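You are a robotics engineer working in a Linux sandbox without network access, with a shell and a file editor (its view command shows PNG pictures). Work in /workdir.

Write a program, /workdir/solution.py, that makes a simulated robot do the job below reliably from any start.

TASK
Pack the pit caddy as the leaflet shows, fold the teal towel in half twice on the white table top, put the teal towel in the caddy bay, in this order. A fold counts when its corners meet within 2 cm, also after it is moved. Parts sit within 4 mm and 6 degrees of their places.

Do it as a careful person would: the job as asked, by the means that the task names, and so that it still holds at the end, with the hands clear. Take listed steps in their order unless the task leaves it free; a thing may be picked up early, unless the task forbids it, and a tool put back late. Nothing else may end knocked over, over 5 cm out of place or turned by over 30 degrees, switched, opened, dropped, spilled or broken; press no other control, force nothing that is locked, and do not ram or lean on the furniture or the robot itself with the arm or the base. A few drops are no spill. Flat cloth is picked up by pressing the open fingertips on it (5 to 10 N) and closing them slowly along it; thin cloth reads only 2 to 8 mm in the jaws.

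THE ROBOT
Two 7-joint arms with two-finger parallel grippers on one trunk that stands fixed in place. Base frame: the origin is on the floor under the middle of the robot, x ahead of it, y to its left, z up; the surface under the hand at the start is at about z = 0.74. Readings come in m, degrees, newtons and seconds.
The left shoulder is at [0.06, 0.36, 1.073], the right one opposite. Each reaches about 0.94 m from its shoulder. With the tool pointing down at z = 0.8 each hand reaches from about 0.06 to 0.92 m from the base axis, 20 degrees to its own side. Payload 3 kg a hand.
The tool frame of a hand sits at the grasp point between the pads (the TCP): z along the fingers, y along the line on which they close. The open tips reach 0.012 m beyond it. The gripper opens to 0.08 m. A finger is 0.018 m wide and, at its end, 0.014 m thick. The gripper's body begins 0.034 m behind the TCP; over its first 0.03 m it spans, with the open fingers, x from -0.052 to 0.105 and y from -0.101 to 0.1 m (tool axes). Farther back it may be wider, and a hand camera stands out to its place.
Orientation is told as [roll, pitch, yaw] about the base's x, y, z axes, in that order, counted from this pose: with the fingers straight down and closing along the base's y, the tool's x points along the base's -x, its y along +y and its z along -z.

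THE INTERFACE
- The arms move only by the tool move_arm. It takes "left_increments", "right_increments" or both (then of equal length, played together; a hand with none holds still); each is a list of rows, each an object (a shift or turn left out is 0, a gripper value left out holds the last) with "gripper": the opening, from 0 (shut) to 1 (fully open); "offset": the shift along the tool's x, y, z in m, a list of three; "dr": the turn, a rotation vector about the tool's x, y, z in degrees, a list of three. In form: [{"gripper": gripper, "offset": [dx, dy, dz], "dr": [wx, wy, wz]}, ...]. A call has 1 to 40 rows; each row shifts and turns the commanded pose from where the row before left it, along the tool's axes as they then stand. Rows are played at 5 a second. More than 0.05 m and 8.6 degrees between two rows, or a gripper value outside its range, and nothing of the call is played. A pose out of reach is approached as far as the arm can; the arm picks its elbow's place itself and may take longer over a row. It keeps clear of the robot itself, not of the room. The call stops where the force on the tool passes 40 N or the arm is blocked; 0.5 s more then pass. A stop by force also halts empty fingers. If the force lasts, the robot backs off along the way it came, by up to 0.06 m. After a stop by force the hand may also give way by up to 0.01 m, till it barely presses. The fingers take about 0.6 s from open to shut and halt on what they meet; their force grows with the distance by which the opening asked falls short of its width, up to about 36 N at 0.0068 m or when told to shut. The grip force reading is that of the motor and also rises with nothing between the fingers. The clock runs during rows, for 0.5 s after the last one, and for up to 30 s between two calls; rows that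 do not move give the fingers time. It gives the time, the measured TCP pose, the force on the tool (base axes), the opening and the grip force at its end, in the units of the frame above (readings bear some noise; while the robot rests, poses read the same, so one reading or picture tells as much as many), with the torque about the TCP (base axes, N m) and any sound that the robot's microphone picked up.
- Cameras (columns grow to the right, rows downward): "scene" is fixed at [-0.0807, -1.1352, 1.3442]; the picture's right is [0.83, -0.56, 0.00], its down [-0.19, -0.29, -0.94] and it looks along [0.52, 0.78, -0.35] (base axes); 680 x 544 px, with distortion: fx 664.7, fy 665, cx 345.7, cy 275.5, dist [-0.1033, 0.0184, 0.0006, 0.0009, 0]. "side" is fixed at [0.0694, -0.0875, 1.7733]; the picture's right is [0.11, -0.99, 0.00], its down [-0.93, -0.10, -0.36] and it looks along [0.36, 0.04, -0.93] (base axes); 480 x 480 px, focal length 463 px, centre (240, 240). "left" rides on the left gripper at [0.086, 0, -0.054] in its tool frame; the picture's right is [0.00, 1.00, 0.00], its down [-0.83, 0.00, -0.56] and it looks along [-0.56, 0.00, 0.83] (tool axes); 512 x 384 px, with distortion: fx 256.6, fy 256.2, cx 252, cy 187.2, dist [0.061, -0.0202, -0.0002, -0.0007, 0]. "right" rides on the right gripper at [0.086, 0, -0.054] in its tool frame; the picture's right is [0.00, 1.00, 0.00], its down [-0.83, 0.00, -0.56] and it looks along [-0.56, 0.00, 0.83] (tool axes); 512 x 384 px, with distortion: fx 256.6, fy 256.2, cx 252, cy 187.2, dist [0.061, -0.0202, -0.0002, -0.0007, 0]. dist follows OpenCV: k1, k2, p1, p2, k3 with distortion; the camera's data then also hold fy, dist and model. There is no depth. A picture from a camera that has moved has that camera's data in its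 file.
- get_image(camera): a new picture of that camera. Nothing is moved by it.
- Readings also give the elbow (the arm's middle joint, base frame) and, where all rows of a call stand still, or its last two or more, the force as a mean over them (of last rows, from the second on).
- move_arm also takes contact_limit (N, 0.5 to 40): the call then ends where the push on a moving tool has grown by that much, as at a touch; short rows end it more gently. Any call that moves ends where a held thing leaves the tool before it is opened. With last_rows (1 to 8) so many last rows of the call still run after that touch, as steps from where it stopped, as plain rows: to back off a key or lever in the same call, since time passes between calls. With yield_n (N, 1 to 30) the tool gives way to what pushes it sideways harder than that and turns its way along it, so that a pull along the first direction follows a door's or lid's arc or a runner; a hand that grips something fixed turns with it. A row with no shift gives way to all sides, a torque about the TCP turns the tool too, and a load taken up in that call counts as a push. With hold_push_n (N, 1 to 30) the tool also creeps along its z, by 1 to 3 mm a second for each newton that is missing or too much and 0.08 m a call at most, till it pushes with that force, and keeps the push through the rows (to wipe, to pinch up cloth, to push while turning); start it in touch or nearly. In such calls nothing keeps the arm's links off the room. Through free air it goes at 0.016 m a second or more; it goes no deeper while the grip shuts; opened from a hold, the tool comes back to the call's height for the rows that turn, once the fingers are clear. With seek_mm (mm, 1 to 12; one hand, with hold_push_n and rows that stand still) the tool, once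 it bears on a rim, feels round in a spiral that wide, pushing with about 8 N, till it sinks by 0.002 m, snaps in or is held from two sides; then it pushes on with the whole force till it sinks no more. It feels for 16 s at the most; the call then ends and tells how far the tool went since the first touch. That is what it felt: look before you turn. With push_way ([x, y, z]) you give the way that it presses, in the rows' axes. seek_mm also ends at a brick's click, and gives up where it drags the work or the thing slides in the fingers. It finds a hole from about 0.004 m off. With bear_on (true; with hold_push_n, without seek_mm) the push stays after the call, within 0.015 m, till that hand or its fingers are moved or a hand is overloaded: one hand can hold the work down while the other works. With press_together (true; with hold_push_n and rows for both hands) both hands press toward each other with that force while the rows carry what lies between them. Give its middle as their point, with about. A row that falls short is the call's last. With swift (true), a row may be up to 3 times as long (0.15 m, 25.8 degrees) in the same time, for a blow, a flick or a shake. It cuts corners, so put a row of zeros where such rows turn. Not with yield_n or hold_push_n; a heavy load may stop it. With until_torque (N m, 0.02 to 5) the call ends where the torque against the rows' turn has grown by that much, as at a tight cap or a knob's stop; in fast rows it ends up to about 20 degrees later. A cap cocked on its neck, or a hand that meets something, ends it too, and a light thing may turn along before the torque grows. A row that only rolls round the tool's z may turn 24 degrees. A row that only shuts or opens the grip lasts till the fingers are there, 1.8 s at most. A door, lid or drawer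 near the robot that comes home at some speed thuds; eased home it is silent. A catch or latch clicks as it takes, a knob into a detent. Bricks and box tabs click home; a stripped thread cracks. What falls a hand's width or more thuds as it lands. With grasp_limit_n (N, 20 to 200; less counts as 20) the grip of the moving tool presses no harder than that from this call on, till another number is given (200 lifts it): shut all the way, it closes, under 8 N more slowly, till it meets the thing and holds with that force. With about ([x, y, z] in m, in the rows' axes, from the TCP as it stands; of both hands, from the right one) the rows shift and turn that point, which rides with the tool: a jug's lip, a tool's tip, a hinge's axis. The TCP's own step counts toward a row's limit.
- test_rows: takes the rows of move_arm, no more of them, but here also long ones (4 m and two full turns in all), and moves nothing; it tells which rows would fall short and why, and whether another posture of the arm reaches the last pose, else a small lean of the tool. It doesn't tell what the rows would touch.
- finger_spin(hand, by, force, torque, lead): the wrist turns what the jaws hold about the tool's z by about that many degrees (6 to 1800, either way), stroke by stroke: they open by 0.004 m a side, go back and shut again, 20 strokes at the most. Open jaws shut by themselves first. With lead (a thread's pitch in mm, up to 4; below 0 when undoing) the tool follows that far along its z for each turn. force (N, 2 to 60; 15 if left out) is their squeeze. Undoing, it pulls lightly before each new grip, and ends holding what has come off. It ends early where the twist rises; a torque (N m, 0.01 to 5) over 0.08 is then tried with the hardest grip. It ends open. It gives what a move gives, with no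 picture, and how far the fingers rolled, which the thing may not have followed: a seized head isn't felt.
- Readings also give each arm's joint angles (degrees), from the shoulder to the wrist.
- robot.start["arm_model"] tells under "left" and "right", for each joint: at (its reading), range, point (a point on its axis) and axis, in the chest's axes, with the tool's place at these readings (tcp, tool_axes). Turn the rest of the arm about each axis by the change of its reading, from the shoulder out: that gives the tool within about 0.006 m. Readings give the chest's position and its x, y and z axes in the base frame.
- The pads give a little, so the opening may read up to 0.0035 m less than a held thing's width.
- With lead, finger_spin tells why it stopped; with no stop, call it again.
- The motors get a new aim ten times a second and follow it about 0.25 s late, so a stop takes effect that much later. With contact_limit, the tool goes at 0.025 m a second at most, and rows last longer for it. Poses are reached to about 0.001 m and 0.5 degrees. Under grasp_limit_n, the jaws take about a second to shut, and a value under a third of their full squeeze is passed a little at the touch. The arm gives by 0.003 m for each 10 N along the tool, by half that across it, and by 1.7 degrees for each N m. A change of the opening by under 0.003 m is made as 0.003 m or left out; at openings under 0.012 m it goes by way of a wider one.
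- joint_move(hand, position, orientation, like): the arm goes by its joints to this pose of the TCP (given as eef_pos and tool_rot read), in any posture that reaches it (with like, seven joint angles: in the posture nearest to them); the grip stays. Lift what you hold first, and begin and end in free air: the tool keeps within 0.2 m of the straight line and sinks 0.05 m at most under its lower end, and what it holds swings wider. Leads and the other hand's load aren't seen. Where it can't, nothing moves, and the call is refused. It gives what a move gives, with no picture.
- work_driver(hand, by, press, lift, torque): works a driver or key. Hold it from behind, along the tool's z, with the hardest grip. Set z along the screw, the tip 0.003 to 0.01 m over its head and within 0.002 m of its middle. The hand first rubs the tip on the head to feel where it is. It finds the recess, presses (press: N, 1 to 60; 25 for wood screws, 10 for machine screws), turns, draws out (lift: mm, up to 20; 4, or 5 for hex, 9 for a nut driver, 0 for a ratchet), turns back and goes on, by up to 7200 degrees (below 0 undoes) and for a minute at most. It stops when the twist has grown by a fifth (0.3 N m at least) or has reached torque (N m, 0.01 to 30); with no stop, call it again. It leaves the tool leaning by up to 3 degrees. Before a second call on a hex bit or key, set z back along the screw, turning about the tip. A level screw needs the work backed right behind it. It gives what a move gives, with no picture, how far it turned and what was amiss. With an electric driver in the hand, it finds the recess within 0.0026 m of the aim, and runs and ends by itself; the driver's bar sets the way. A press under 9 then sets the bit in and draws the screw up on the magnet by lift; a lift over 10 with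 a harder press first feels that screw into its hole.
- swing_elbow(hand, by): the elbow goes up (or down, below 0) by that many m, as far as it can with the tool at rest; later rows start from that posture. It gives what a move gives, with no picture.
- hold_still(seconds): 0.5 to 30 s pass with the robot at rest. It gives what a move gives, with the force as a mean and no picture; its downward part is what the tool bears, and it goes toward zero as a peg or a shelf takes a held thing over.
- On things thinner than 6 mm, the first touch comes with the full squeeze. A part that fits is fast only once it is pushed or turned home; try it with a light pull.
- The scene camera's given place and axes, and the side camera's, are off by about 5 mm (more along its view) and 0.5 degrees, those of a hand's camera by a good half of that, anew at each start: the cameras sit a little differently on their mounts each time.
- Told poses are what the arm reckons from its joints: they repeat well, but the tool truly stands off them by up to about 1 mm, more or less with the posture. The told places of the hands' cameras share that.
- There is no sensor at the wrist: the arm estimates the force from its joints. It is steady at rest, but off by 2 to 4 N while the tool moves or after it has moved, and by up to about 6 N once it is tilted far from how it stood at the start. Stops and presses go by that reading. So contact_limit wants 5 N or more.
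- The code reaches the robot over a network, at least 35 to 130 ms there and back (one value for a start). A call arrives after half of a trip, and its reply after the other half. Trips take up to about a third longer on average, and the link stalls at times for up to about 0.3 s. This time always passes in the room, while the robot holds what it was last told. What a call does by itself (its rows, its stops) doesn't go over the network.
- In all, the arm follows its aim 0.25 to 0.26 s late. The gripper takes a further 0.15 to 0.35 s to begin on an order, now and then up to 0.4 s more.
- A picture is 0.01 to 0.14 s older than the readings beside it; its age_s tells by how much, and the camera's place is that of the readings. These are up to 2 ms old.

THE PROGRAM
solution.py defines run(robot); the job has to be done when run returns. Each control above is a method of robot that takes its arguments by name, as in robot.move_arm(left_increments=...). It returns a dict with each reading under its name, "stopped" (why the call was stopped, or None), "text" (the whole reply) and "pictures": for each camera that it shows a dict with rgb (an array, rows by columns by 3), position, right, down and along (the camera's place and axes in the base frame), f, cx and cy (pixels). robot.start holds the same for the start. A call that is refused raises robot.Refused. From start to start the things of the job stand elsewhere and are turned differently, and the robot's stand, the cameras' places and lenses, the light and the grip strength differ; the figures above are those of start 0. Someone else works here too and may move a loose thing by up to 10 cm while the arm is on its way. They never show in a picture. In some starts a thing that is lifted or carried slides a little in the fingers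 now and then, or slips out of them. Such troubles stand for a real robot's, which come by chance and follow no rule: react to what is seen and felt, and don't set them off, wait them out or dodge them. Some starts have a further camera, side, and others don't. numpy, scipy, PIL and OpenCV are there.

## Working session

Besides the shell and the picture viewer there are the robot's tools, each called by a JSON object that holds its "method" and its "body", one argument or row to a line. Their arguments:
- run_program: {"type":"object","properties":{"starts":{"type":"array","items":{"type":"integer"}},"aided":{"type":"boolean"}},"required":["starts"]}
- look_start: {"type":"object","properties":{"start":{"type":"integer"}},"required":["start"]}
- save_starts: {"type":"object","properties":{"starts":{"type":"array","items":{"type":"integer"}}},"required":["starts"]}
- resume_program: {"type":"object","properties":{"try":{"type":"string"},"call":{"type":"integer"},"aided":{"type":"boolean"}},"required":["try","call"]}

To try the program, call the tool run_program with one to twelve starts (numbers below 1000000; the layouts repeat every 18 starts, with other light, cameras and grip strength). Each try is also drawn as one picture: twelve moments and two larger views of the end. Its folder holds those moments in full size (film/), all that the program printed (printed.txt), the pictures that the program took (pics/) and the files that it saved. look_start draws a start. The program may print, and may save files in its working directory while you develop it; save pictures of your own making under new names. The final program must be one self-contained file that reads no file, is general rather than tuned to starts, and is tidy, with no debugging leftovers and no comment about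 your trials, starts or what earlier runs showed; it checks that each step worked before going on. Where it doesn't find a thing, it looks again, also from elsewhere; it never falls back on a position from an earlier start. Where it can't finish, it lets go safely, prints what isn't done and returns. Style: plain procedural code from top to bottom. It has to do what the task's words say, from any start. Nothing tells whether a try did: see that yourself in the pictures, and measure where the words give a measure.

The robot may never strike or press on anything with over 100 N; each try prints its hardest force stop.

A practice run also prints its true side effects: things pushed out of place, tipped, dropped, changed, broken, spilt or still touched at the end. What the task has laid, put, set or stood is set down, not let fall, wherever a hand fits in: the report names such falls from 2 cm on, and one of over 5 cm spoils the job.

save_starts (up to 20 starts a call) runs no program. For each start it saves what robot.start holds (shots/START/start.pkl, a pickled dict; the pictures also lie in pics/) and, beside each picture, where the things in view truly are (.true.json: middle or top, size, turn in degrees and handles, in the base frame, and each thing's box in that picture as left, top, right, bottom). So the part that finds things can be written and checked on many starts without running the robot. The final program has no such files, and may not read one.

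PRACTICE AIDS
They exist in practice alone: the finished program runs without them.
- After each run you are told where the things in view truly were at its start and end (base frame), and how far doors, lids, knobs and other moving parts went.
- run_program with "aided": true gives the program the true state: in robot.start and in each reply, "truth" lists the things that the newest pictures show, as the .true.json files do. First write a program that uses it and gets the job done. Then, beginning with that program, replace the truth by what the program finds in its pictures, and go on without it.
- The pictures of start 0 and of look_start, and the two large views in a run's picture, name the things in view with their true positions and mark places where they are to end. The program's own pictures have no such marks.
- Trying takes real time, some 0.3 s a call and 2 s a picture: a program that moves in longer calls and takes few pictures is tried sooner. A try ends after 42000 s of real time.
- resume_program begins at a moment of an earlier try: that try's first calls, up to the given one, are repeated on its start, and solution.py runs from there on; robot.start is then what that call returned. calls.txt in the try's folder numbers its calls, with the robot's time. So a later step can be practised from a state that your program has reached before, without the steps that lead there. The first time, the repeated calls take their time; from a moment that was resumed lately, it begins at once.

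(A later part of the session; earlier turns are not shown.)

```bash
cd /workdir && cat src/d_world.py src/e_find.py
```

```text
# ---------------------------------------------------------------- the things and their shapes

BOTTLE_COLOURS = ("purple", "green", "yellow", "red")
CADDY_HALF = np.array([0.1478, 0.1277])
CADDY_CORNER, RIM_HEIGHT, FOOT_HEIGHT, FOOT_INSET = 0.012, 0.0355, 0.0015, 0.002
CADDY_WALL, CADDY_FLOOR, CADDY_DIVIDER = 0.037, 0.004, 0.042
POST, POST_TOP = np.array([0.094, 0.088]), 0.118
SOCKETS, SOCKET_TOP = (np.array([0.094, -0.016]), np.array([0.094, -0.058])), 0.036
RINGS = {"yellow": np.array([0.120, 0.028]), "red": np.array([0.068, 0.028]),
         "purple": np.array([0.120, -0.102]), "green": np.array([0.068, -0.102])}
RING_TOP, RING_RADII = 0.028, (0.0144, 0.0180)
BAY, BAY_HALF = np.array([-0.052, 0.0]), np.array([0.092, 0.124])
WHEEL_RADIUS, WHEEL_HEIGHT = 0.029, 0.025
DISH_RADIUS = 0.022
PACK_SIZE, PACK_ROUNDING = np.array([0.025, 0.047, 0.096]), 0.0004
LABEL = np.array([[-0.0202, 0.036], [0.0202, 0.036], [0.0202, 0.0865], [-0.0202, 0.0865]])
BAND, CAP = (0.030, 0.050), (0.058, 0.074)
HEIGHTS = {"wheel": WHEEL_HEIGHT, "pack": 0.096, "bottle": 0.088}
LEAFLET_HALF, LEAFLET_SLOPE = 0.21, np.array([0.150, 0.263])


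def placed(frame, points):
    """Points of a thing that stands on the table at frame (x, y, yaw), in the base frame."""
    return np.asarray(points, float) @ turn(frame[2]).T + [frame[0], frame[1], state["table"]]


def in_caddy(spot, height=0.0):
    return placed(state["caddy"], [spot[0], spot[1], height])


def caddy_spots(points):
    """Where these points lie over the caddy's floor."""
    return (np.asarray(points)[..., :2] - state["caddy"][:2]) @ turn(state["caddy"][2])[:2, :2]


def span(low, high, gap):
    return np.linspace(low, high, int(np.ceil((high - low) / gap)) + 1)


def drum(radius, bottom, top):
    return np.vstack([arc(radius, z, count=max(4, int(radius / 0.0009))) for z in span(bottom, top, 0.007)])


def block(low, high, gap=0.007):
    return lattice(*[span(a, b, gap) for a, b in zip(low, high)])


def part_cloud(part):
    if part["kind"] == "wheel":
        points = np.vstack([drum(WHEEL_RADIUS, 0, WHEEL_HEIGHT), arc(0.015, WHEEL_HEIGHT, count=10)])
    elif part["kind"] == "pack":
        points = block(PACK_SIZE * [-0.5, -0.5, 0], PACK_SIZE * [0.5, 0.5, 1], 0.0085)
    else:
        points = np.vstack([drum(0.014, 0, 0.054), drum(0.009, 0.058, 0.074), drum(0.003, 0.081, 0.088)])
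    return part["foot"] + points @ part["axes"].T


def caddy_cloud():
    u, v = CADDY_HALF
    pieces = [block([x - 0.002, -v, 0.016], [x + 0.002, v, CADDY_WALL]) for x in (0.002 - u, CADDY_DIVIDER, u - 0.002)]
    pieces += [block([-u, y - 0.002, 0.016], [u, y + 0.002, CADDY_WALL]) for y in (0.002 - v, v - 0.002)]
    pieces += [drum(0.018, 0.02, RING_TOP) + np.r_[spot, 0] for spot in RINGS.values()]
    pieces += [block([-0.027, -0.016, SOCKET_TOP], [0.027, 0.016, SOCKET_TOP]) + np.r_[spot, 0] for spot in SOCKETS]
    pieces.append(drum(0.002, 0.01, POST_TOP) + np.r_[POST, 0])
    return placed(state["caddy"], np.vstack(pieces))


def leaflet_cloud():
    sheet = lattice(span(0, 1, 0.03), span(-LEAFLET_HALF, LEAFLET_HALF, 0.012))
    face = np.c_[sheet[:, 0] * LEAFLET_SLOPE[0], sheet[:, 1], sheet[:, 0] * LEAFLET_SLOPE[1]]
    stand = block([0.02, -LEAFLET_HALF, 0], [0.19, LEAFLET_HALF, 0.26], 0.02)
    stand = stand[stand[:, 2] * LEAFLET_SLOPE[0] < stand[:, 0] * LEAFLET_SLOPE[1]]
    return placed(state["leaflet"], np.vstack([face, stand]))


def make_seats():
    """The places in the caddy, in the leaflet's order."""
    seats = [("wheel", "dark", POST, CADDY_FLOOR + level * WHEEL_HEIGHT, POST_TOP) for level in range(4)]
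    seats += [("pack", "blue", spot, CADDY_FLOOR, SOCKET_TOP) for spot in SOCKETS]
    seats += [("bottle", colour, RINGS[colour], CADDY_FLOOR, RING_TOP) for colour in BOTTLE_COLOURS]
    return [dict(zip(("kind", "colour", "spot", "rest", "rim"), seat), filled=False) for seat in seats]


def seated(seat, frame=None):
    """The part as it sits in this seat, with the caddy at frame or where it was last seen."""
    frame = state["caddy"] if frame is None else frame
    return {"kind": seat["kind"], "colour": seat["colour"], "foot": placed(frame, [*seat["spot"], seat["rest"]]),
            "axes": turn(frame[2] + 90)}


def packed_clouds(frame=None):
    return [part_cloud(seated(seat, frame)) for seat in state["seats"] if seat["filled"]]


def obstacles(without=()):
    """Points on everything that stands on the table, except the given parts."""
    loose = [part_cloud(part) for part in state["parts"] if not any(part is other for other in without)]
    return np.vstack([caddy_cloud(), leaflet_cloud(), *state["heaps"].values(), *packed_clouds(), *loose])


# ---------------------------------------------------------------- finding the rigid things

def likeness(views, groups, feet, axes, in_view=0.03, unseen=0.0):
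    """How well each pose (feet, axes) of a thing agrees with the views, from 0 to 1.

    A group is (points, their normals, layer name, whether that layer should be high).
    Where less than the share in_view of a group shows, the rest counts as unseen.
    """
    product = np.ones(len(feet))
    for points, normals, name, wanted in groups:
        total, weight = np.zeros(len(feet)), np.zeros(len(feet))
        where = feet[:, None] + points @ axes.transpose(0, 2, 1)
        facing = normals @ axes.transpose(0, 2, 1)
        for view in views:
            value = sample(layer(view, name), project(view, where))
            share = np.maximum(np.sum(facing * unit(view["at"] - where), axis=-1) - 0.15, 0) * np.isfinite(value)
            total += np.sum(share * np.nan_to_num(value if wanted else 1 - value), axis=1)
            weight += share.sum(axis=1)
        missing = np.maximum(in_view * len(points) - weight, 0)
        product *= (total + unseen * missing) / (weight + missing)
    return product


def flat(points):
    return np.asarray(points, float), np.tile(UP, (len(points), 1))


def round_side(radius, heights, count=12):
    points = np.vstack([arc(radius, z, count=count) for z in heights])
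    return points, unit(points * [1, 1, 0])


def joined(*patches):
    return np.vstack([patch[0] for patch in patches]), np.vstack([patch[1] for patch in patches])


def box_face(axis, sign, points):
    points = np.insert(np.asarray(points, float), axis, sign * PACK_SIZE[axis] / 2, axis=1)
    return points + UP * PACK_SIZE[2] / 2, np.tile(sign * np.eye(3)[axis], (len(points), 1))


def part_looks(kind, colour):
    """Patches on a part's surface and what they look like."""
    if kind == "wheel":
        tyre, dish = arc(0.0255, WHEEL_HEIGHT, count=16), arc(0.016, WHEEL_HEIGHT - 0.002, count=12)
        under = [(points * [1, 1, -1] + UP * WHEEL_HEIGHT, -flat(points)[1]) for points in (tyre, dish)]
        return [(*joined(flat(tyre), under[0], round_side(WHEEL_RADIUS, [0.007, 0.018])), "dark", True),
                (*joined(flat(dish), under[1]), "white", True)]
    if kind == "pack":
        faces = [box_face(1, sign, lattice([-0.009, 0.009], [-0.043, -0.02, 0.02, 0.043])) for sign in (-1, 1)]
        faces += [box_face(2, sign, lattice([-0.009, 0.009], [-0.02, -0.007, 0.007, 0.02])) for sign in (-1, 1)]
        faces += [box_face(0, sign, lattice([-0.02, 0.0, 0.02], [-0.043, -0.02, 0.043])) for sign in (-1, 1)]
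        labels = [box_face(0, sign, lattice([-0.015, 0.0, 0.015], [-0.007, 0.019, 0.035])) for sign in (-1, 1)]
        corners = lattice([-0.021, 0.021], [-0.032, 0.032], [0.096])
        return [(*joined(*faces), colour, True), (*joined(*labels, flat(corners)), colour, False)]
    cap = joined(round_side(0.008, [0.063, 0.071], 8), flat(arc(0.005, 0.074, count=8)))
    shoulder = arc(0.0125, 0.0545, count=12)
    plain = joined(round_side(0.014, [0.008, 0.022]), (shoulder, unit(shoulder * [1, 1, 0] + 0.015 * UP)))
    return [(*joined(cap, round_side(0.0135, [0.035, 0.045])), colour, True), (*cap, colour, True),
            (*plain, "white", True)]


def part_edges(kind, colour, foot, axes, view):
    """The edges by which a part is fitted in a view."""
    eye = (view["at"] - foot) @ axes
    toward = heading(eye)
    edges = []

    def add(points, shift, name="pale", least=0.12):
        edges.append((project(view, foot + points @ axes.T), project(view, foot + (points + shift) @ axes.T),
                      name, least))

    def outward(points):
        return unit(points * [1, 1, 0]) * 0.001

    if kind == "wheel":
        face = WHEEL_HEIGHT if eye[2] > WHEEL_HEIGHT / 2 else 0.0
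        dish = arc(DISH_RADIUS, face, count=72)
        add(dish, -outward(dish), least=0.25)
    elif kind == "pack":
        sign = np.sign(eye[0])
        label = np.c_[np.full(4, sign * PACK_SIZE[0] / 2), LABEL]
        for a, b in zip(label, np.roll(label, 1, axis=0)):
            add(segment(a, b, 12)[1:-1], (label.mean(axis=0) - (a + b) / 2) * 0.05, least=0.2)
        shows = np.sign(eye - UP * PACK_SIZE[2] / 2) * (np.abs(eye - UP * PACK_SIZE[2] / 2) > PACK_SIZE / 2)
        for along in range(3):
            i, j = (along + 1) % 3, (along + 2) % 3
            for a, b in lattice([-1, 1], [-1, 1]):
                corner = a * np.eye(3)[i] + b * np.eye(3)[j]
                line = (corner * (PACK_SIZE / 2 - PACK_ROUNDING) + UP * PACK_SIZE[2] / 2
                        + segment(-0.4, 0.4, 10)[:, None] * PACK_SIZE[along] * np.eye(3)[along])
                add(line, -corner * 0.001, colour, 0.35 if (shows[i] == a) != (shows[j] == b) else np.inf)
    else:
        wide = np.degrees(np.arccos(min(0.014 / np.hypot(*eye[:2]), 0.9))) * 0.8
        add(arc(0.014, BAND[1], toward - wide, toward + wide, 14), UP * 0.001)
        add(arc(0.014, BAND[0], toward - wide, toward + wide, 14), -UP * 0.001)
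        add(arc(0.0086, CAP[0], toward - 65, toward + 65, 10), -UP * 0.001)
        for sign in (-1, 1):
            side = np.r_[direction(toward + sign * wide / 0.8), 0]
            add(segment(BAND[0] + 0.002, BAND[1] - 0.002, 8)[:, None] * UP + 0.014 * side, -0.001 * side, colour, 0.3)
            add(segment(CAP[0] + 0.003, CAP[1] - 0.002, 6)[:, None] * UP + 0.0086 * side, -0.001 * side, colour, 0.3)
    return edges


def refit(views, part, leeway=(0.004, 0.004, 0, 0, 0, 5), frame=np.eye(3), reaches=(6, 4, 3, 2)):
    """The part fitted to the views' edges, and the share of them that it meets.

    Leeway is given as three shifts along and three turns about the axes of the frame.
    """
    pivot = part["foot"] + part["axes"] @ UP * HEIGHTS[part["kind"]] * 0.7

    def posed(change):
        twist = Rotation.from_rotvec(frame @ change[3:], degrees=True).as_matrix()
        return pivot + frame @ change[:3] + twist @ (part["foot"] - pivot), twist @ part["axes"]

    def outline(change, view):
        return part_edges(part["kind"], part["colour"], *posed(change), view)

    change, share = fit_outline(views, outline, np.zeros(6), leeway, reaches)
    foot, axes = posed(change)
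    return {**part, "foot": foot, "axes": axes}, share


def part_likeness(views, part, above=-1.0, **options):
    """The likeness of a part at its pose, going by what lies more than above over its foot."""
    looks = [(points[points[:, 2] > above], normals[points[:, 2] > above], name, wanted)
             for points, normals, name, wanted in part_looks(part["kind"], part["colour"])]
    return float(likeness(views, looks, part["foot"][None], part["axes"][None], **options)[0])


def middle_of(part):
    return part["foot"] + part["axes"] @ UP * HEIGHTS[part["kind"]] / 2


def stands(part):
    return part["axes"][2, 2] > 0.7


def resting_poses(kind, upright):
    """The ways in which a part can rest on a level: its axes and the height of its middle."""
    if upright:
        ways = [(np.eye(3), HEIGHTS[kind] / 2, 180 if kind == "pack" else 1)]
    elif kind == "pack":
        ways = [(turn(0, 90), PACK_SIZE[0] / 2, 360), (turn(0, 0, 90), PACK_SIZE[1] / 2, 360)]
    else:
        ways = [(turn(0, 90), WHEEL_RADIUS if kind == "wheel" else 0.014, 180 if kind == "wheel" else 360)]
    return [(turn(yaw) @ axes, height) for axes, height, turns in ways for yaw in range(0, turns, 12)]


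def resting_at(part, cell, axes, height):
    """The part with these axes and its middle at that height over the cell."""
    return {**part, "foot": cell + UP * height - axes @ UP * HEIGHTS[part["kind"]] / 2, "axes": axes}


def search_parts(views, kind, colour, count, cells, upright):
    """The likeliest poses of a kind of part on these cells, each with a score."""
    near = np.zeros(len(cells), bool)
    for view in views:
        gap = cv2.distanceTransform(np.uint8(~(layer(view, colour) > 0.6)), cv2.DIST_L2, 3)
        where = cells + UP * (HEIGHTS[kind] * 0.8 if upright else 0.02)
        slack = 0.026 if kind == "wheel" else 0.003 if upright else 0.015
        near |= sample(gap, project(view, where)) < slack * view["focal"][0] / np.linalg.norm(where - view["at"], axis=1)
    cells = cells[near]
    if not len(cells):
        return []
    blank, looks, ways = {"kind": kind, "colour": colour}, part_looks(kind, colour), resting_poses(kind, upright)
    scores = np.array([likeness(views, looks, resting_at(blank, cells, *way)["foot"], way[0][None]) for way in ways])
    found = []
    for _ in range(count + 2):
        way, cell = np.unravel_index(scores.argmax(), scores.shape)
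        if scores[way, cell] < 0.15:
            break
        part, share = refit(views, resting_at(blank, cells[cell], *ways[way]))
        found.append({**part, "score": part_likeness(views, part) * (0.3 + 0.7 * share)})
        scores[:, np.linalg.norm(cells - cells[cell], axis=1) < (0.045 if kind == "wheel" else 0.026)] = 0
    return found


def find_parts(views, kind, colour, count, cells):
    """Up to count parts of a kind, standing or fallen over on these cells (points on a level), best first."""
    found = []
    for upright in (True, False):
        candidates, found = found + search_parts(views, kind, colour, count, cells, upright), []
        for part in sorted(candidates, key=lambda part: -part["score"]):
            apart = 0.026 if all(map(stands, found + [part])) else 0.045
            if part["score"] > 0.3 and all(np.linalg.norm(middle_of(part) - middle_of(other)) > apart for other in found):
                found.append(part)
        if sum(part["score"] > 0.65 for part in found) >= count:
            break
    return found[:count]


def caddy_edges(frame, view):
    edges = []

    def add(points, shift, name, least):
        edges.append((project(view, placed(frame, points)), project(view, placed(frame, points + shift)), name, least))

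    for spot in RINGS.values():
        for radius, way in ((RING_RADII[1], -1), (RING_RADII[0], 1)):
            circle = arc(radius, RING_TOP, count=24)
            add(circle + np.r_[spot, 0], way * unit(circle * [1, 1, 0]) / 1000, "strong", 0.035)
    eye = (view["at"] - placed(frame, np.zeros(3))) @ turn(frame[2])
    corners = [arc(1.0, 0, first, first + 90, 6) for first in range(0, 360, 90)]
    middles = [np.r_[np.sign(corner[2, :2]) * (CADDY_HALF - CADDY_CORNER), 0] for corner in corners]
    line = np.vstack([np.vstack([segment(middles[k - 1], middles[k], 30)[1:-1], np.tile(middles[k], (6, 1))])
                      for k in range(4)])
    out = np.vstack([np.vstack([np.tile(corner[0], (28, 1)), corner]) for corner in corners])
    rim, foot = line + out * CADDY_CORNER + UP * RIM_HEIGHT, line + out * (CADDY_CORNER - FOOT_INSET) + UP * FOOT_HEIGHT
    outside = np.sum((eye - rim) * out, axis=1) / eye[2]
    add(rim, -out / 1000, "ruddy", np.where(outside < 0.06, 0.06, np.inf))
    add(foot, -out / 1000, "ruddy", np.where(outside < 0.06, np.inf, 0.04))
    return edges


def refit_caddy(views, frame, reaches=(6, 4, 3, 2)):
    views = [covered(view, packed_clouds(frame)) for view in views]
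    return fit_outline(views, caddy_edges, frame, [0.004, 0.004, 2.0], reaches)


def find_caddy(views):
    """The caddy's place and yaw, or None."""
    cells = block([0.1, -0.9, state["table"] + 0.02], [1.0, 0.9, state["table"] + 0.02], 0.005)
    rows = len(np.unique(cells[:, 0]))
    red = np.nan_to_num(np.array([sample(layer(view, "red"), project(view, cells)) for view in views])).max(axis=0)
    mass = ndimage.uniform_filter(red.reshape(rows, -1), 50).ravel()
    middle = cells[mass.argmax()]
    inner = lattice(span(-0.138, 0.138, 0.046), span(-0.118, 0.118, 0.04), [0.03])
    inner = inner[(np.abs(inner[:, :2]) > CADDY_HALF - 0.02).any(axis=1)]
    looks = [(*flat(inner), "white", False), (*flat(inner * [1.17, 1.2, 1]), "red", False)]
    frames = lattice(span(-0.06, 0.06, 0.006), span(-0.06, 0.06, 0.006), np.arange(-90, 90, 3.0))
    frames[:, :2] += middle[:2]
    feet = np.c_[frames[:, :2], np.full(len(frames), state["table"])]
    scores = likeness(views, looks, feet, Rotation.from_euler("z", frames[:, 2:], degrees=True).as_matrix())
    alike = np.abs(frames[:, 2] - frames[scores.argmax(), 2]) < 20
    best = np.median(frames[alike & (scores >= 0.97 * scores.max())], axis=0)
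    fits = [refit_caddy(views, best + [0, 0, flip], (8, 6, 4, 3, 2)) for flip in (0, 180)]
    frame, share = max(fits, key=lambda fit: fit[1])
    return np.r_[frame[:2], wrap(frame[2])] if share > 0.5 else None


def find_leaflet(views):
    """The middle of the leaflet's foot and its yaw, from its six red pictures; or None."""
    def on_sheet(spots):
        spots = np.array(spots, float)
        return (np.c_[0.5 * spots[:, 1], spots[:, 0], 0.866 * spots[:, 1]], np.tile([-0.866, 0, 0.5], (len(spots), 1)))

    pictures = [lattice([left - wide, left, left + wide], [up - 0.01, up + 0.01]) for left, up, wide in
                ((0.145, 0.043, 0.022), (0.008, 0.05, 0.035), (-0.135, 0.035, 0.036), (-0.135, 0.07, 0.036),
                 (0.145, 0.178, 0.03), (0.0, 0.17, 0.016), (-0.13, 0.173, 0.026))]
    blank = np.vstack([lattice([0.195, 0.08, -0.075, -0.193], [0.03, 0.06, 0.165]),
                       lattice([0.145, 0.0, -0.135], [0.004, 0.139])])
    looks = [(*on_sheet(np.vstack(pictures)), "red", True), (*on_sheet(blank), "red", False)]
    frames = lattice(span(0.1, 0.55, 0.012), span(-0.45, 0.45, 0.015), [-24, -12, 0, 12, 24]) + state["caddy"] * [1, 1, 0]
    for reach in ((0.015, 0.02, 10), (0.005, 0.005, 2), None):
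        feet = np.c_[frames[:, :2], np.full(len(frames), state["table"])]
        scores = likeness(views, looks, feet, Rotation.from_euler("z", frames[:, 2:], degrees=True).as_matrix(), 0.4)
        frame = frames[scores.argmax()]
        if reach:
            frames = frame + lattice(*[np.linspace(-r, r, 9) for r in reach])
    return frame if scores.max() > 0.4 else None


def heap_cloud(views, colour, cells, tallest):
    """Points in a heap of cloth: above the cells, wherever all views show its colour."""
    def shown(points):
        seen = np.array([sample(layer(view, colour), project(view, points)) for view in views])
        return np.isfinite(seen).any(axis=0) & ~(seen < 0.4).any(axis=0)

    cells = cells[shown(cells)]
    points = np.vstack([cells + UP * height for height in span(0.005, tallest, 0.012)])
    return points[shown(points)]
```

```bash
cd /workdir && cat src/f_survey.py src/g_pack.py
```

```text
# ---------------------------------------------------------------- looking round

OTHER = {"left": "right", "right": "left"}
SAFE_HEIGHT = 0.30
ROOM = np.array([0.46, 0.30])  # The hands stay this near to the caddy ahead and to the left, where walls stand.


def rest_pose(hand):
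    """Where a hand waits, out of the other one's way."""
    y = max(0.42, state["caddy"][1] + 0.05) if hand == "left" else -0.52
    return np.array([0.44, y, state["table"] + 0.34, 0, 20, 0])


def hop(robot, goals, **options):
    """Moves hands to their poses, straight up first where they are low."""
    ways = {}
    for hand, goal in goals.items():
        here = state["aim"][hand]
        ways[hand] = [np.r_[here[:2], max(here[2], min(goal[2], state["table"] + SAFE_HEIGHT)), here[3:]], goal]
    return move(robot, ways, **options)


def park(robot):
    """Takes both hands to where they wait, one at a time if the arms are in each other's way."""
    if hop(robot, {hand: rest_pose(hand) for hand in HANDS}, opening=0.08):
        for hand in HANDS * 2:
            go(robot, hand, state["aim"][hand] + [0, 0.08 * SIDE[hand], 0, 0, 0, 0], rest_pose(hand), step=0.02)


def first_looks(robot):
    """Calibrates the hands' cameras and finds the caddy and the leaflet."""
    views = []
    for left_y, right_y in ((0.33, -0.20), (0.55, -0.05), (0.10, -0.45)):
        hop(robot, {hand: [0.52, y, state["table"] + 0.38, 0, 25, 0] for hand, y in zip(HANDS, (left_y, right_y))},
            opening=0.08)
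        for hand in HANDS:
            if hand not in state["mount"]:
                view = make_view(robot.get_image(camera=hand)["pictures"][hand])
                mount, share = find_mount(view, state["pose"][hand])
                if share > 0.6:
                    state["mount"][hand] = mount
            views.append(look(robot, hand))
        state["caddy"] = find_caddy(views[-2:])
        if state["caddy"] is not None and len(state["mount"]) == 2:
            break
    if state["caddy"] is None:
        raise Unfinished("the caddy was not found")
    x, y = state["caddy"][:2]
    state["walls"] = np.array([x, y]) + ROOM
    views = []
    for aside in (-0.05, 0.08, -0.2):
        hop(robot, {"left": [x + 0.08, y + aside, state["table"] + 0.33, 0, -25, 0], "right": rest_pose("right")})
        views.append(look(robot, "left"))
        state["leaflet"] = find_leaflet(views)
        if state["leaflet"] is not None:
            return
    raise Unfinished("the leaflet was not found")


def follow_caddy(view, search=True):
    """Measures the caddy anew in this view; False if it can't be made out."""
    frame, share = refit_caddy([view], state["caddy"])
    if share < 0.55:
        frame = find_caddy([view]) if search else None
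    if frame is not None:
        state["caddy"] = frame
    return frame is not None


def viewpoints():
    """Hands and poses from which to look over the table, the most telling first."""
    x, y = state["caddy"][:2]
    spots = [("left", 0.04, -0.22, 0, 30, 0), ("right", 0.06, -0.56, 15, 20, 0), ("left", 0.19, -0.12, 0, 22, 0),
             ("left", 0.10, -0.34, 0, 22, -25), ("left", 0.10, 0.08, 0, 25, 0), ("right", 0.16, -0.42, 0, 20, 25)]
    return [(hand, np.array([x + ahead, y + aside, state["table"] + 0.33, *angles]))
            for hand, ahead, aside, *angles in spots]


def look_from(robot, hand, pose):
    hop(robot, {hand: pose, OTHER[hand]: rest_pose(OTHER[hand])}, opening=0.08)
    return look(robot, hand)


def table_cells(gap):
    """Points on the table round the caddy and on the floor of its bay."""
    x, y = state["caddy"][:2]
    cells = block([x - 0.24, y - 0.64, state["table"]], [x + 0.48, y + 0.34, state["table"]], gap)
    spots = caddy_spots(cells)
    in_bay = (np.abs(spots - BAY) < BAY_HALF - 0.01).all(axis=1)
    cells[in_bay, 2] += CADDY_FLOOR
    ahead, aside = ((cells[:, :2] - state["leaflet"][:2]) @ turn(state["leaflet"][2])[:2, :2]).T
    on_leaflet = (ahead > -0.005) & (np.abs(aside) < LEAFLET_HALF)
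    return cells[(in_bay | (np.abs(spots) > CADDY_HALF + 0.01).any(axis=1)) & ~on_leaflet]


def survey(robot):
    """Finds the caddy, the parts that are still loose and the heaps of cloth."""
    wanted = Counter((seat["kind"], seat["colour"]) for seat in state["seats"] if not seat["filled"])
    views, found = [], {key: [] for key in wanted}

    def in_doubt(key):
        return sum(part["score"] > 0.55 for part in found[key]) < wanted[key]

    for hand, pose in viewpoints():
        view = look_from(robot, hand, pose)
        if not views:
            follow_caddy(view)
        views.append(covered(view, packed_clouds()))
        cells = table_cells(0.004)
        for key, some in product(wanted, (views, views[-1:])[:len(views)]):
            if in_doubt(key):
                found[key] = max(found[key], find_parts(some, *key, wanted[key], cells),
                                 key=lambda parts: sum(part["score"] for part in parts))
        if not any(map(in_doubt, wanted)):
            break
    state["parts"] = [part for parts in found.values() for part in parts]
    state["heaps"]["towel"] = heap_cloud(views, "teal", table_cells(0.012), 0.075)
    state["views"] = views


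# ---------------------------------------------------------------- packing the caddy

# Where a part is held, counted from its foot: standing, and when it has fallen over.
GRIP_HEIGHTS = {"wheel": (0.021, 0.0125), "pack": (0.082, 0.072), "bottle": (0.0705, 0.044)}
# The hand's pitch for packing. A wheel is held aslant, so that the post passes beside the hand.
PACKING_PITCHES = {"wheel": (38,), "pack": (0, 20), "bottle": (0, 20)}
SHIFTING_PITCHES, RIGHTING_PITCHES = (0, -20, 20), (42, 55, -20, -33)
GRIP_FORCE, GRIP_ROOM, RELEASE_ROOM = 25, 0.018, 0.006


def grip_at(pose, part):
    """The part as seen from the tool frame at this pose, with its width between the fingers."""
    axes = tool_axes(pose).T @ part["axes"]
    width = {"wheel": 2 * WHEEL_RADIUS, "pack": PACK_SIZE[np.abs(axes[1]).argmax()],
             "bottle": 0.0176 if stands(part) else 0.028}[part["kind"]]
    return {"width": width, **part, "foot": (part["foot"] - pose[:3]) @ tool_axes(pose), "axes": axes}


def span_of(grip):
    """How wide the part is between the open fingers, which is more than its width if it lies askew."""
    points = part_cloud(grip)
    between = (np.abs(points[:, 0]) < 0.012) & (np.abs(points[:, 2]) < 0.011)
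    return max(grip["width"], 2 * np.abs(points[between, 1]).max(initial=0) - 0.001)


def in_hand(hand, grip):
    pose = state["pose"][hand]
    return {**grip, "foot": pose[:3] + tool_axes(pose) @ grip["foot"], "axes": tool_axes(pose) @ grip["axes"]}


def holding_pose(hand, grip, goal):
    """The pose at which the held part is at the goal."""
    axes = goal["axes"] @ grip["axes"].T
    pose = pose_from(goal["foot"] - axes @ grip["foot"], axes)
    pose[5] = wrist_yaw(hand, pose, pose[5])[0]
    return pose


def rating(hand, pose, opening, room, cloud):
    """How good a pose is for the hand, if it comes down on it with room to spare; None if it won't do."""
    load = effort({hand: np.array([pose, raised(pose, 0.12)])})
    if load >= 1:
        return None
    gap = room * 0.7
    for by in (0, 0.02, 0.05):
        gap = min(gap, clearance(raised(pose, by), opening + room, cloud) + by / 50)
        if gap < room / 5:
            return None
    return gap - 0.006 * load - 2e-5 * abs(pose[5]) - 1e-4 * abs(pose[4])


def near_to(part, cloud):
    return cloud[np.linalg.norm(cloud - part["foot"], axis=1) < 0.33]


def grasps_for(hand, part, pitches, cloud):
    """Poses in which a hand can take the part, the best first."""
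    axis = part["axes"][:, 2]
    place = part["foot"] + axis * GRIP_HEIGHTS[part["kind"]][not stands(part)]
    place[2] = max(place[2], state["table"] + 0.018)
    first = heading(part["axes"][:, 0] if stands(part) else axis)
    any_yaw = pitches == SHIFTING_PITCHES or (stands(part) and part["kind"] != "pack")
    cloud, rated = near_to(part, cloud), []
    for yaw, pitch in lattice(first + np.arange(0, 360, 10 if any_yaw else 180), pitches):
        pose = np.r_[place, 0, pitch, wrist_yaw(hand, place, yaw)[0]]
        grip = grip_at(pose, part)
        opening = span_of(grip)
        value = rating(hand, pose, opening, GRIP_ROOM, cloud) if opening + GRIP_ROOM < 0.08 else None
        if value is not None:
            rated.append((value - opening + grip["width"], pose))
    return [pose for _, pose in sorted(rated, key=lambda pair: -pair[0])]


def puts_for(hand, grip, goals, cloud):
    """The goals to which the hand can bring the held part, each with the hand's pose there, the best first."""
    rated = []
    for goal in goals:
        pose = holding_pose(hand, grip, goal)
        if abs(pose[3]) < 5 and abs(pose[4]) < 72:
            value = rating(hand, pose, grip["width"], RELEASE_ROOM, near_to(goal, cloud))
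            if value is not None:
                rated.append((value - goal["cost"], goal, pose))
    return [(goal, pose) for _, goal, pose in sorted(rated, key=lambda entry: -entry[0])]


def carry_height(start, end, cloud):
    """A height at which the hand and its part pass over everything between two poses."""
    lowest = POST_TOP + 0.015 + max(start[2], end[2] if abs(start[4] - end[4]) > 5 else 0) - state["table"]
    for height in np.arange(lowest, SAFE_HEIGHT, 0.03):
        if all(clearance(at_height(pose, height), 0.08, cloud) > 0.015 for pose in segment(start, end, 12)):
            return height
    return SAFE_HEIGHT


def plan_transfer(robot, hand, part, goals, pitches):
    """How a hand can bring the part to one of the goals: its grasp, that goal and the height between; or None."""
    cloud = obstacles([part])
    grasps, tests = grasps_for(hand, part, pitches, cloud), 0
    while grasps and goals and tests < 16:
        grasp = grasps[0]
        grasps = [other for other in grasps if np.abs(other - grasp).max() > 12]
        tests += 1
        if not in_reach(robot, {hand: [at_height(grasp, 0.2), grasp]}):
            continue
        for goal, put in puts_for(hand, grip_at(grasp, part), goals, cloud)[:7:2]:
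            height = carry_height(grasp, put, cloud)
            above = at_height(grasp, height)
            tests += 1
            if in_reach(robot, {hand: [above, grasp, above, at_height(put, height), put]}):
                return grasp, goal, height
    return None


def nothing_moved(view):
    """Whether the loose parts that show in this view are still where they were found."""
    for part in state["parts"]:
        distance = np.linalg.norm(middle_of(part) - view["at"])
        nearer = [part_cloud(other) for other in state["parts"]
                  if np.linalg.norm(middle_of(other) - view["at"]) < distance - 1e-6]
        if distance < 0.35 and part_likeness([covered(view, nearer + packed_clouds())], part,
                                             in_view=0.12, unseen=1.0) < 0.25:
            return False
    return True


def holds(hand, grip):
    return abs(state["width"][hand] + 0.001 - grip["width"]) < 0.004


def let_go(robot, hand, height):
    """Opens the fingers a little and draws the hand straight up to this height."""
    set_jaws(robot, hand, state["width"][hand] + RELEASE_ROOM + 0.001)
    go(robot, hand, raised(state["aim"][hand], 0.025), step=0.01)
    go(robot, hand, at_height(state["aim"][hand], height))


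def pick_up(robot, hand, part, grasp, height):
    """Takes the part and lifts it; returns how it sits in the hand, or None."""
    grip = grip_at(grasp, part)
    if hop(robot, {hand: at_height(grasp, max(height, 0.2))}, opening=span_of(grip) + GRIP_ROOM):
        return None
    for over in (max(0.04, state["table"] + 0.095 - grasp[2]), 0.0):
        view = look(robot, hand)
        part, share = refit([view], part)
        if share < 0.4 or part_likeness([view], part) < 0.35 or (over and not nothing_moved(view)):
            return None
        grasp = holding_pose(hand, grip, part)
        trust_readings(hand)
        pace = {"step": 0.02} if over else {"step": 0.003, "contact_limit": 8}
        if go(robot, hand, raised(grasp, over), **pace):
            return None
    width = set_jaws(robot, hand, 0, grasp_limit_n=GRIP_FORCE) + 0.001
    if not grip["width"] - 0.004 < width < span_of(grip) + 0.004:
        let_go(robot, hand, height)
        return None
    grip = grip_at(state["pose"][hand], {**part, "width": width})
    grip["foot"][1] = 0.0
    seen, share = refit([look(robot, hand)], in_hand(hand, grip), (0.002, 0.0002, 0, 0, 0, 0), turn(grasp[5]))
    if share > 0.5:
        grip = grip_at(state["pose"][hand], seen)
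    if go(robot, hand, raised(grasp, 0.03), step=0.015) is None:
        go(robot, hand, at_height(grasp, height))
    return grip


def check_grip(view, hand, grip):
    """How the part sits in the hand now that it may have slid; None if it is gone."""
    if not holds(hand, grip):
        return None
    frame = turn(state["pose"][hand][5])
    seen, share = refit([view], in_hand(hand, grip), (0.0003, 0, 0.004, 0, 0, 0), frame, (12, 6, 3, 2))
    turned, better = refit([view], seen, (0.004, 0, 0.004, 0, 8, 0), frame, (16, 10, 6, 3, 2))
    if better > max(share + 0.15, 0.5):
        seen, share = turned, better
    return grip_at(state["pose"][hand], seen) if share > 0.4 else grip


def carry(robot, hand, grip, goal, height):
    """Brings the held part over the goal; False if it is lost or the arm doesn't get there."""
    for _ in range(3):
        if not holds(hand, grip):
            return False
        if go(robot, hand, at_height(state["aim"][hand], height),
              at_height(holding_pose(hand, grip, goal), height)) is None:
            return True
    return False


def set_down(robot, hand, grip, goal, height):
    """Carries the held part to a free place on the table, or as far as the arm gets, and leaves it there."""
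    arrived = carry(robot, hand, grip, goal, height)
    grip = check_grip(look(robot, hand), hand, grip)
    if grip is not None:
        put = holding_pose(hand, grip, goal)
        if arrived:
            go(robot, hand, raised(put, 0.02), step=0.02)
        go(robot, hand, at_height(state["aim"][hand], put[2] - state["table"] - 0.004), contact_limit=6)
        let_go(robot, hand, height)


def seat_goal(seat, spin, lift):
    """The part in its seat, turned about its axis and released a little over its rest."""
    part = seated(seat)
    return {**part, "foot": part["foot"] + UP * lift, "axes": turn(spin) @ part["axes"],
            "spin": spin, "lift": lift, "cost": 0.3 * lift}


def insert(robot, grip, seat, goal, height):
    """Lowers the left hand's part into its seat. Returns whether it went in, and the grip if it is still held."""
    clear = seat["rim"] - seat["rest"] - goal["lift"]
    for nudge in ((0, 0), (0, 0), (1, 0), (-1, 0), (0, 1), (0, -1)):
        if not carry(robot, "left", grip, goal, height):
            break
        for close in (False, True):
            view = look(robot, "left")
            grip = check_grip(view, "left", grip)
            if grip is None:
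                return False, None
            if not follow_caddy(covered(view, [part_cloud(in_hand("left", grip))]), search=not close) and not close:
                return False, grip
            goal = seat_goal(seat, goal["spin"], goal["lift"])
            put = holding_pose("left", grip, goal) + np.r_[0.0015 * np.array(nudge), 0, 0, 0, 0]
            trust_readings("left")
            if np.linalg.norm(put[:2] - state["aim"]["left"][:2]) > 0.004:
                go(robot, "left", np.r_[put[:2], state["aim"]["left"][2], put[3:]])
            go(robot, "left", raised(put, clear + (0.004 if close else 0.012)), step=0.02)
        for push in (6, 10):
            go(robot, "left", raised(put, 0 if goal["lift"] else -0.002), contact_limit=push)
            if state["pose"]["left"][2] < put[2] + 0.003 and holds("left", grip):
                return True, grip
    return False, grip if holds("left", grip) else None


def free_places(part, count=6):
    """Points on the bare table, near the caddy and far from other things, where there is room for the part."""
    cells = table_cells(0.03)
    cells = cells[cells[:, 2] == state["table"]]
    round_about = cells[:, None] + np.vstack([arc(0.07, 0, count=8), np.zeros(3)])
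    white = np.nan_to_num([sample(layer(view, "white"), project(view, round_about)) for view in state["views"]])
    cells = cells[white.max(axis=0).min(axis=1) > 0.5]
    room = cKDTree(obstacles([part])[:, :2]).query(cells[:, :2])[0]
    merit = np.minimum(room, 0.13) - 0.15 * np.linalg.norm(cells - in_caddy([0.03, -0.25]), axis=1)
    merit[room < (0.045 if stands(part) else 0.065)] = -np.inf
    places = []
    while len(places) < count and np.isfinite(merit).any():
        places.append(cells[merit.argmax()])
        merit[np.linalg.norm(cells - places[-1], axis=1) < 0.05] = -np.inf
    return places


def transfer(robot, part, goals, pitches):
    """Has one of the hands bring the part to one of the goals on the table; False if neither can."""
    for hand in HANDS:
        if goals and grasps_for(hand, part, pitches, obstacles([part])):
            hop(robot, {OTHER[hand]: rest_pose(OTHER[hand])})
            plan = plan_transfer(robot, hand, part, goals, pitches)
            if plan:
                grip = pick_up(robot, hand, part, plan[0], plan[2])
                if grip is not None:
                    set_down(robot, hand, grip, *plan[1:])
                return True
    return False


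def shift(robot, part, least):
    """Stands the part where it can be taken for packing, or lays it where it can be stood up.

    A standing part goes at least so far. A wheel is laid flat by setting it on its rim, nearly level.
    """
    kind, cloud, places = part["kind"], obstacles([part]), free_places(part)

    def goals_for(axes, height):
        return [{**resting_at(part, place, turn(yaw) @ axes, height), "cost": 0.0005 * rank}
                for rank, place in enumerate(places) for yaw in range(0, 360, 30)]

    standing = goals_for(np.eye(3), HEIGHTS[kind] / 2)
    if kind == "pack":
        standing = [goal for goal in standing if grasps_for("left", goal, PACKING_PITCHES[kind], cloud)]
    else:
        standing = [goal for first in range(0, len(standing), 12) for goal in standing[first:first + 12]
                    * bool(grasps_for("left", standing[first], PACKING_PITCHES[kind], cloud))]
    if stands(part):
        return transfer(robot, part, [goal for goal in standing if length(goal["foot"] - part["foot"]) >= least],
                        SHIFTING_PITCHES)
    if kind == "wheel":
        standing = goals_for(turn(0, 25), 0.024) + goals_for(turn(0, 155), 0.024)
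    if transfer(robot, part, standing, RIGHTING_PITCHES):
        return True
    level = CADDY_FLOOR * (np.abs(caddy_spots(middle_of(part))) < CADDY_HALF).all()
    lying = [goal for goal in goals_for(part["axes"], middle_of(part)[2] - state["table"] - level)
             if any(puts_for("left", grip_at(grasp, goal), standing[:24], cloud)
                    for grasp in grasps_for("left", goal, RIGHTING_PITCHES, cloud))]
    return transfer(robot, part, lying, SHIFTING_PITCHES)


def make_room(robot, parts):
    """Shifts one of these parts, which can't be packed from where they are, or else a part next to one."""
    def distance(other):
        return min(length(other["foot"] - part["foot"]) for part in parts)

    for part in sorted(state["parts"], key=distance):
        least = 0.06 if distance(part) else 0.02 * (part["kind"] != "pack")
        if distance(part) < 0.17 and shift(robot, part, least):
            return


def fill_seat(robot, seat):
    """One attempt at bringing a fitting part into the seat."""
    survey(robot)
    hop(robot, {"right": rest_pose("right")})
    kind = seat["kind"]
    fitting = [part for part in state["parts"] if (part["kind"], part["colour"]) == (kind, seat["colour"])]
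    goals = [seat_goal(seat, spin, lift) for spin in range(0, 360, 180 if kind == "pack" else 10)
             for lift in ((0.0, 0.004, 0.008, 0.012, 0.015) if kind == "wheel" else (0.0,))]
    for part in sorted(filter(stands, fitting), key=lambda part: np.linalg.norm(part["foot"][:2] - state["caddy"][:2])):
        plan = plan_transfer(robot, "left", part, goals, PACKING_PITCHES[kind])
        if plan:
            break
    else:
        if fitting:
            make_room(robot, fitting)
        return
    grasp, goal, height = plan
    grip = pick_up(robot, "left", part, grasp, height)
    if grip is None:
        return
    went_in, grip = insert(robot, grip, seat, goal, height)
    if went_in:
        let_go(robot, "left", 0.18)
        view = look(robot, "left")
        follow_caddy(covered(view, [part_cloud(seated(seat))]), search=False)
        seen, _ = refit([view], seated(seat), (0.002, 0.002, 0.002, 0, 0, 2))
        seat["filled"] = part_likeness([view], seen, above=0.01 if kind == "wheel" else 0.05) > 0.4
    elif grip is not None:
        set_down(robot, "left", grip, part, height)


def pack_caddy(robot):
    for seat in state["seats"]:
        for _ in range(10):
            fill_seat(robot, seat)
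            if seat["filled"]:
                break
        else:
            raise Unfinished(f"a {seat['colour']} {seat['kind']} could not be packed")
    state["parts"] = []
```

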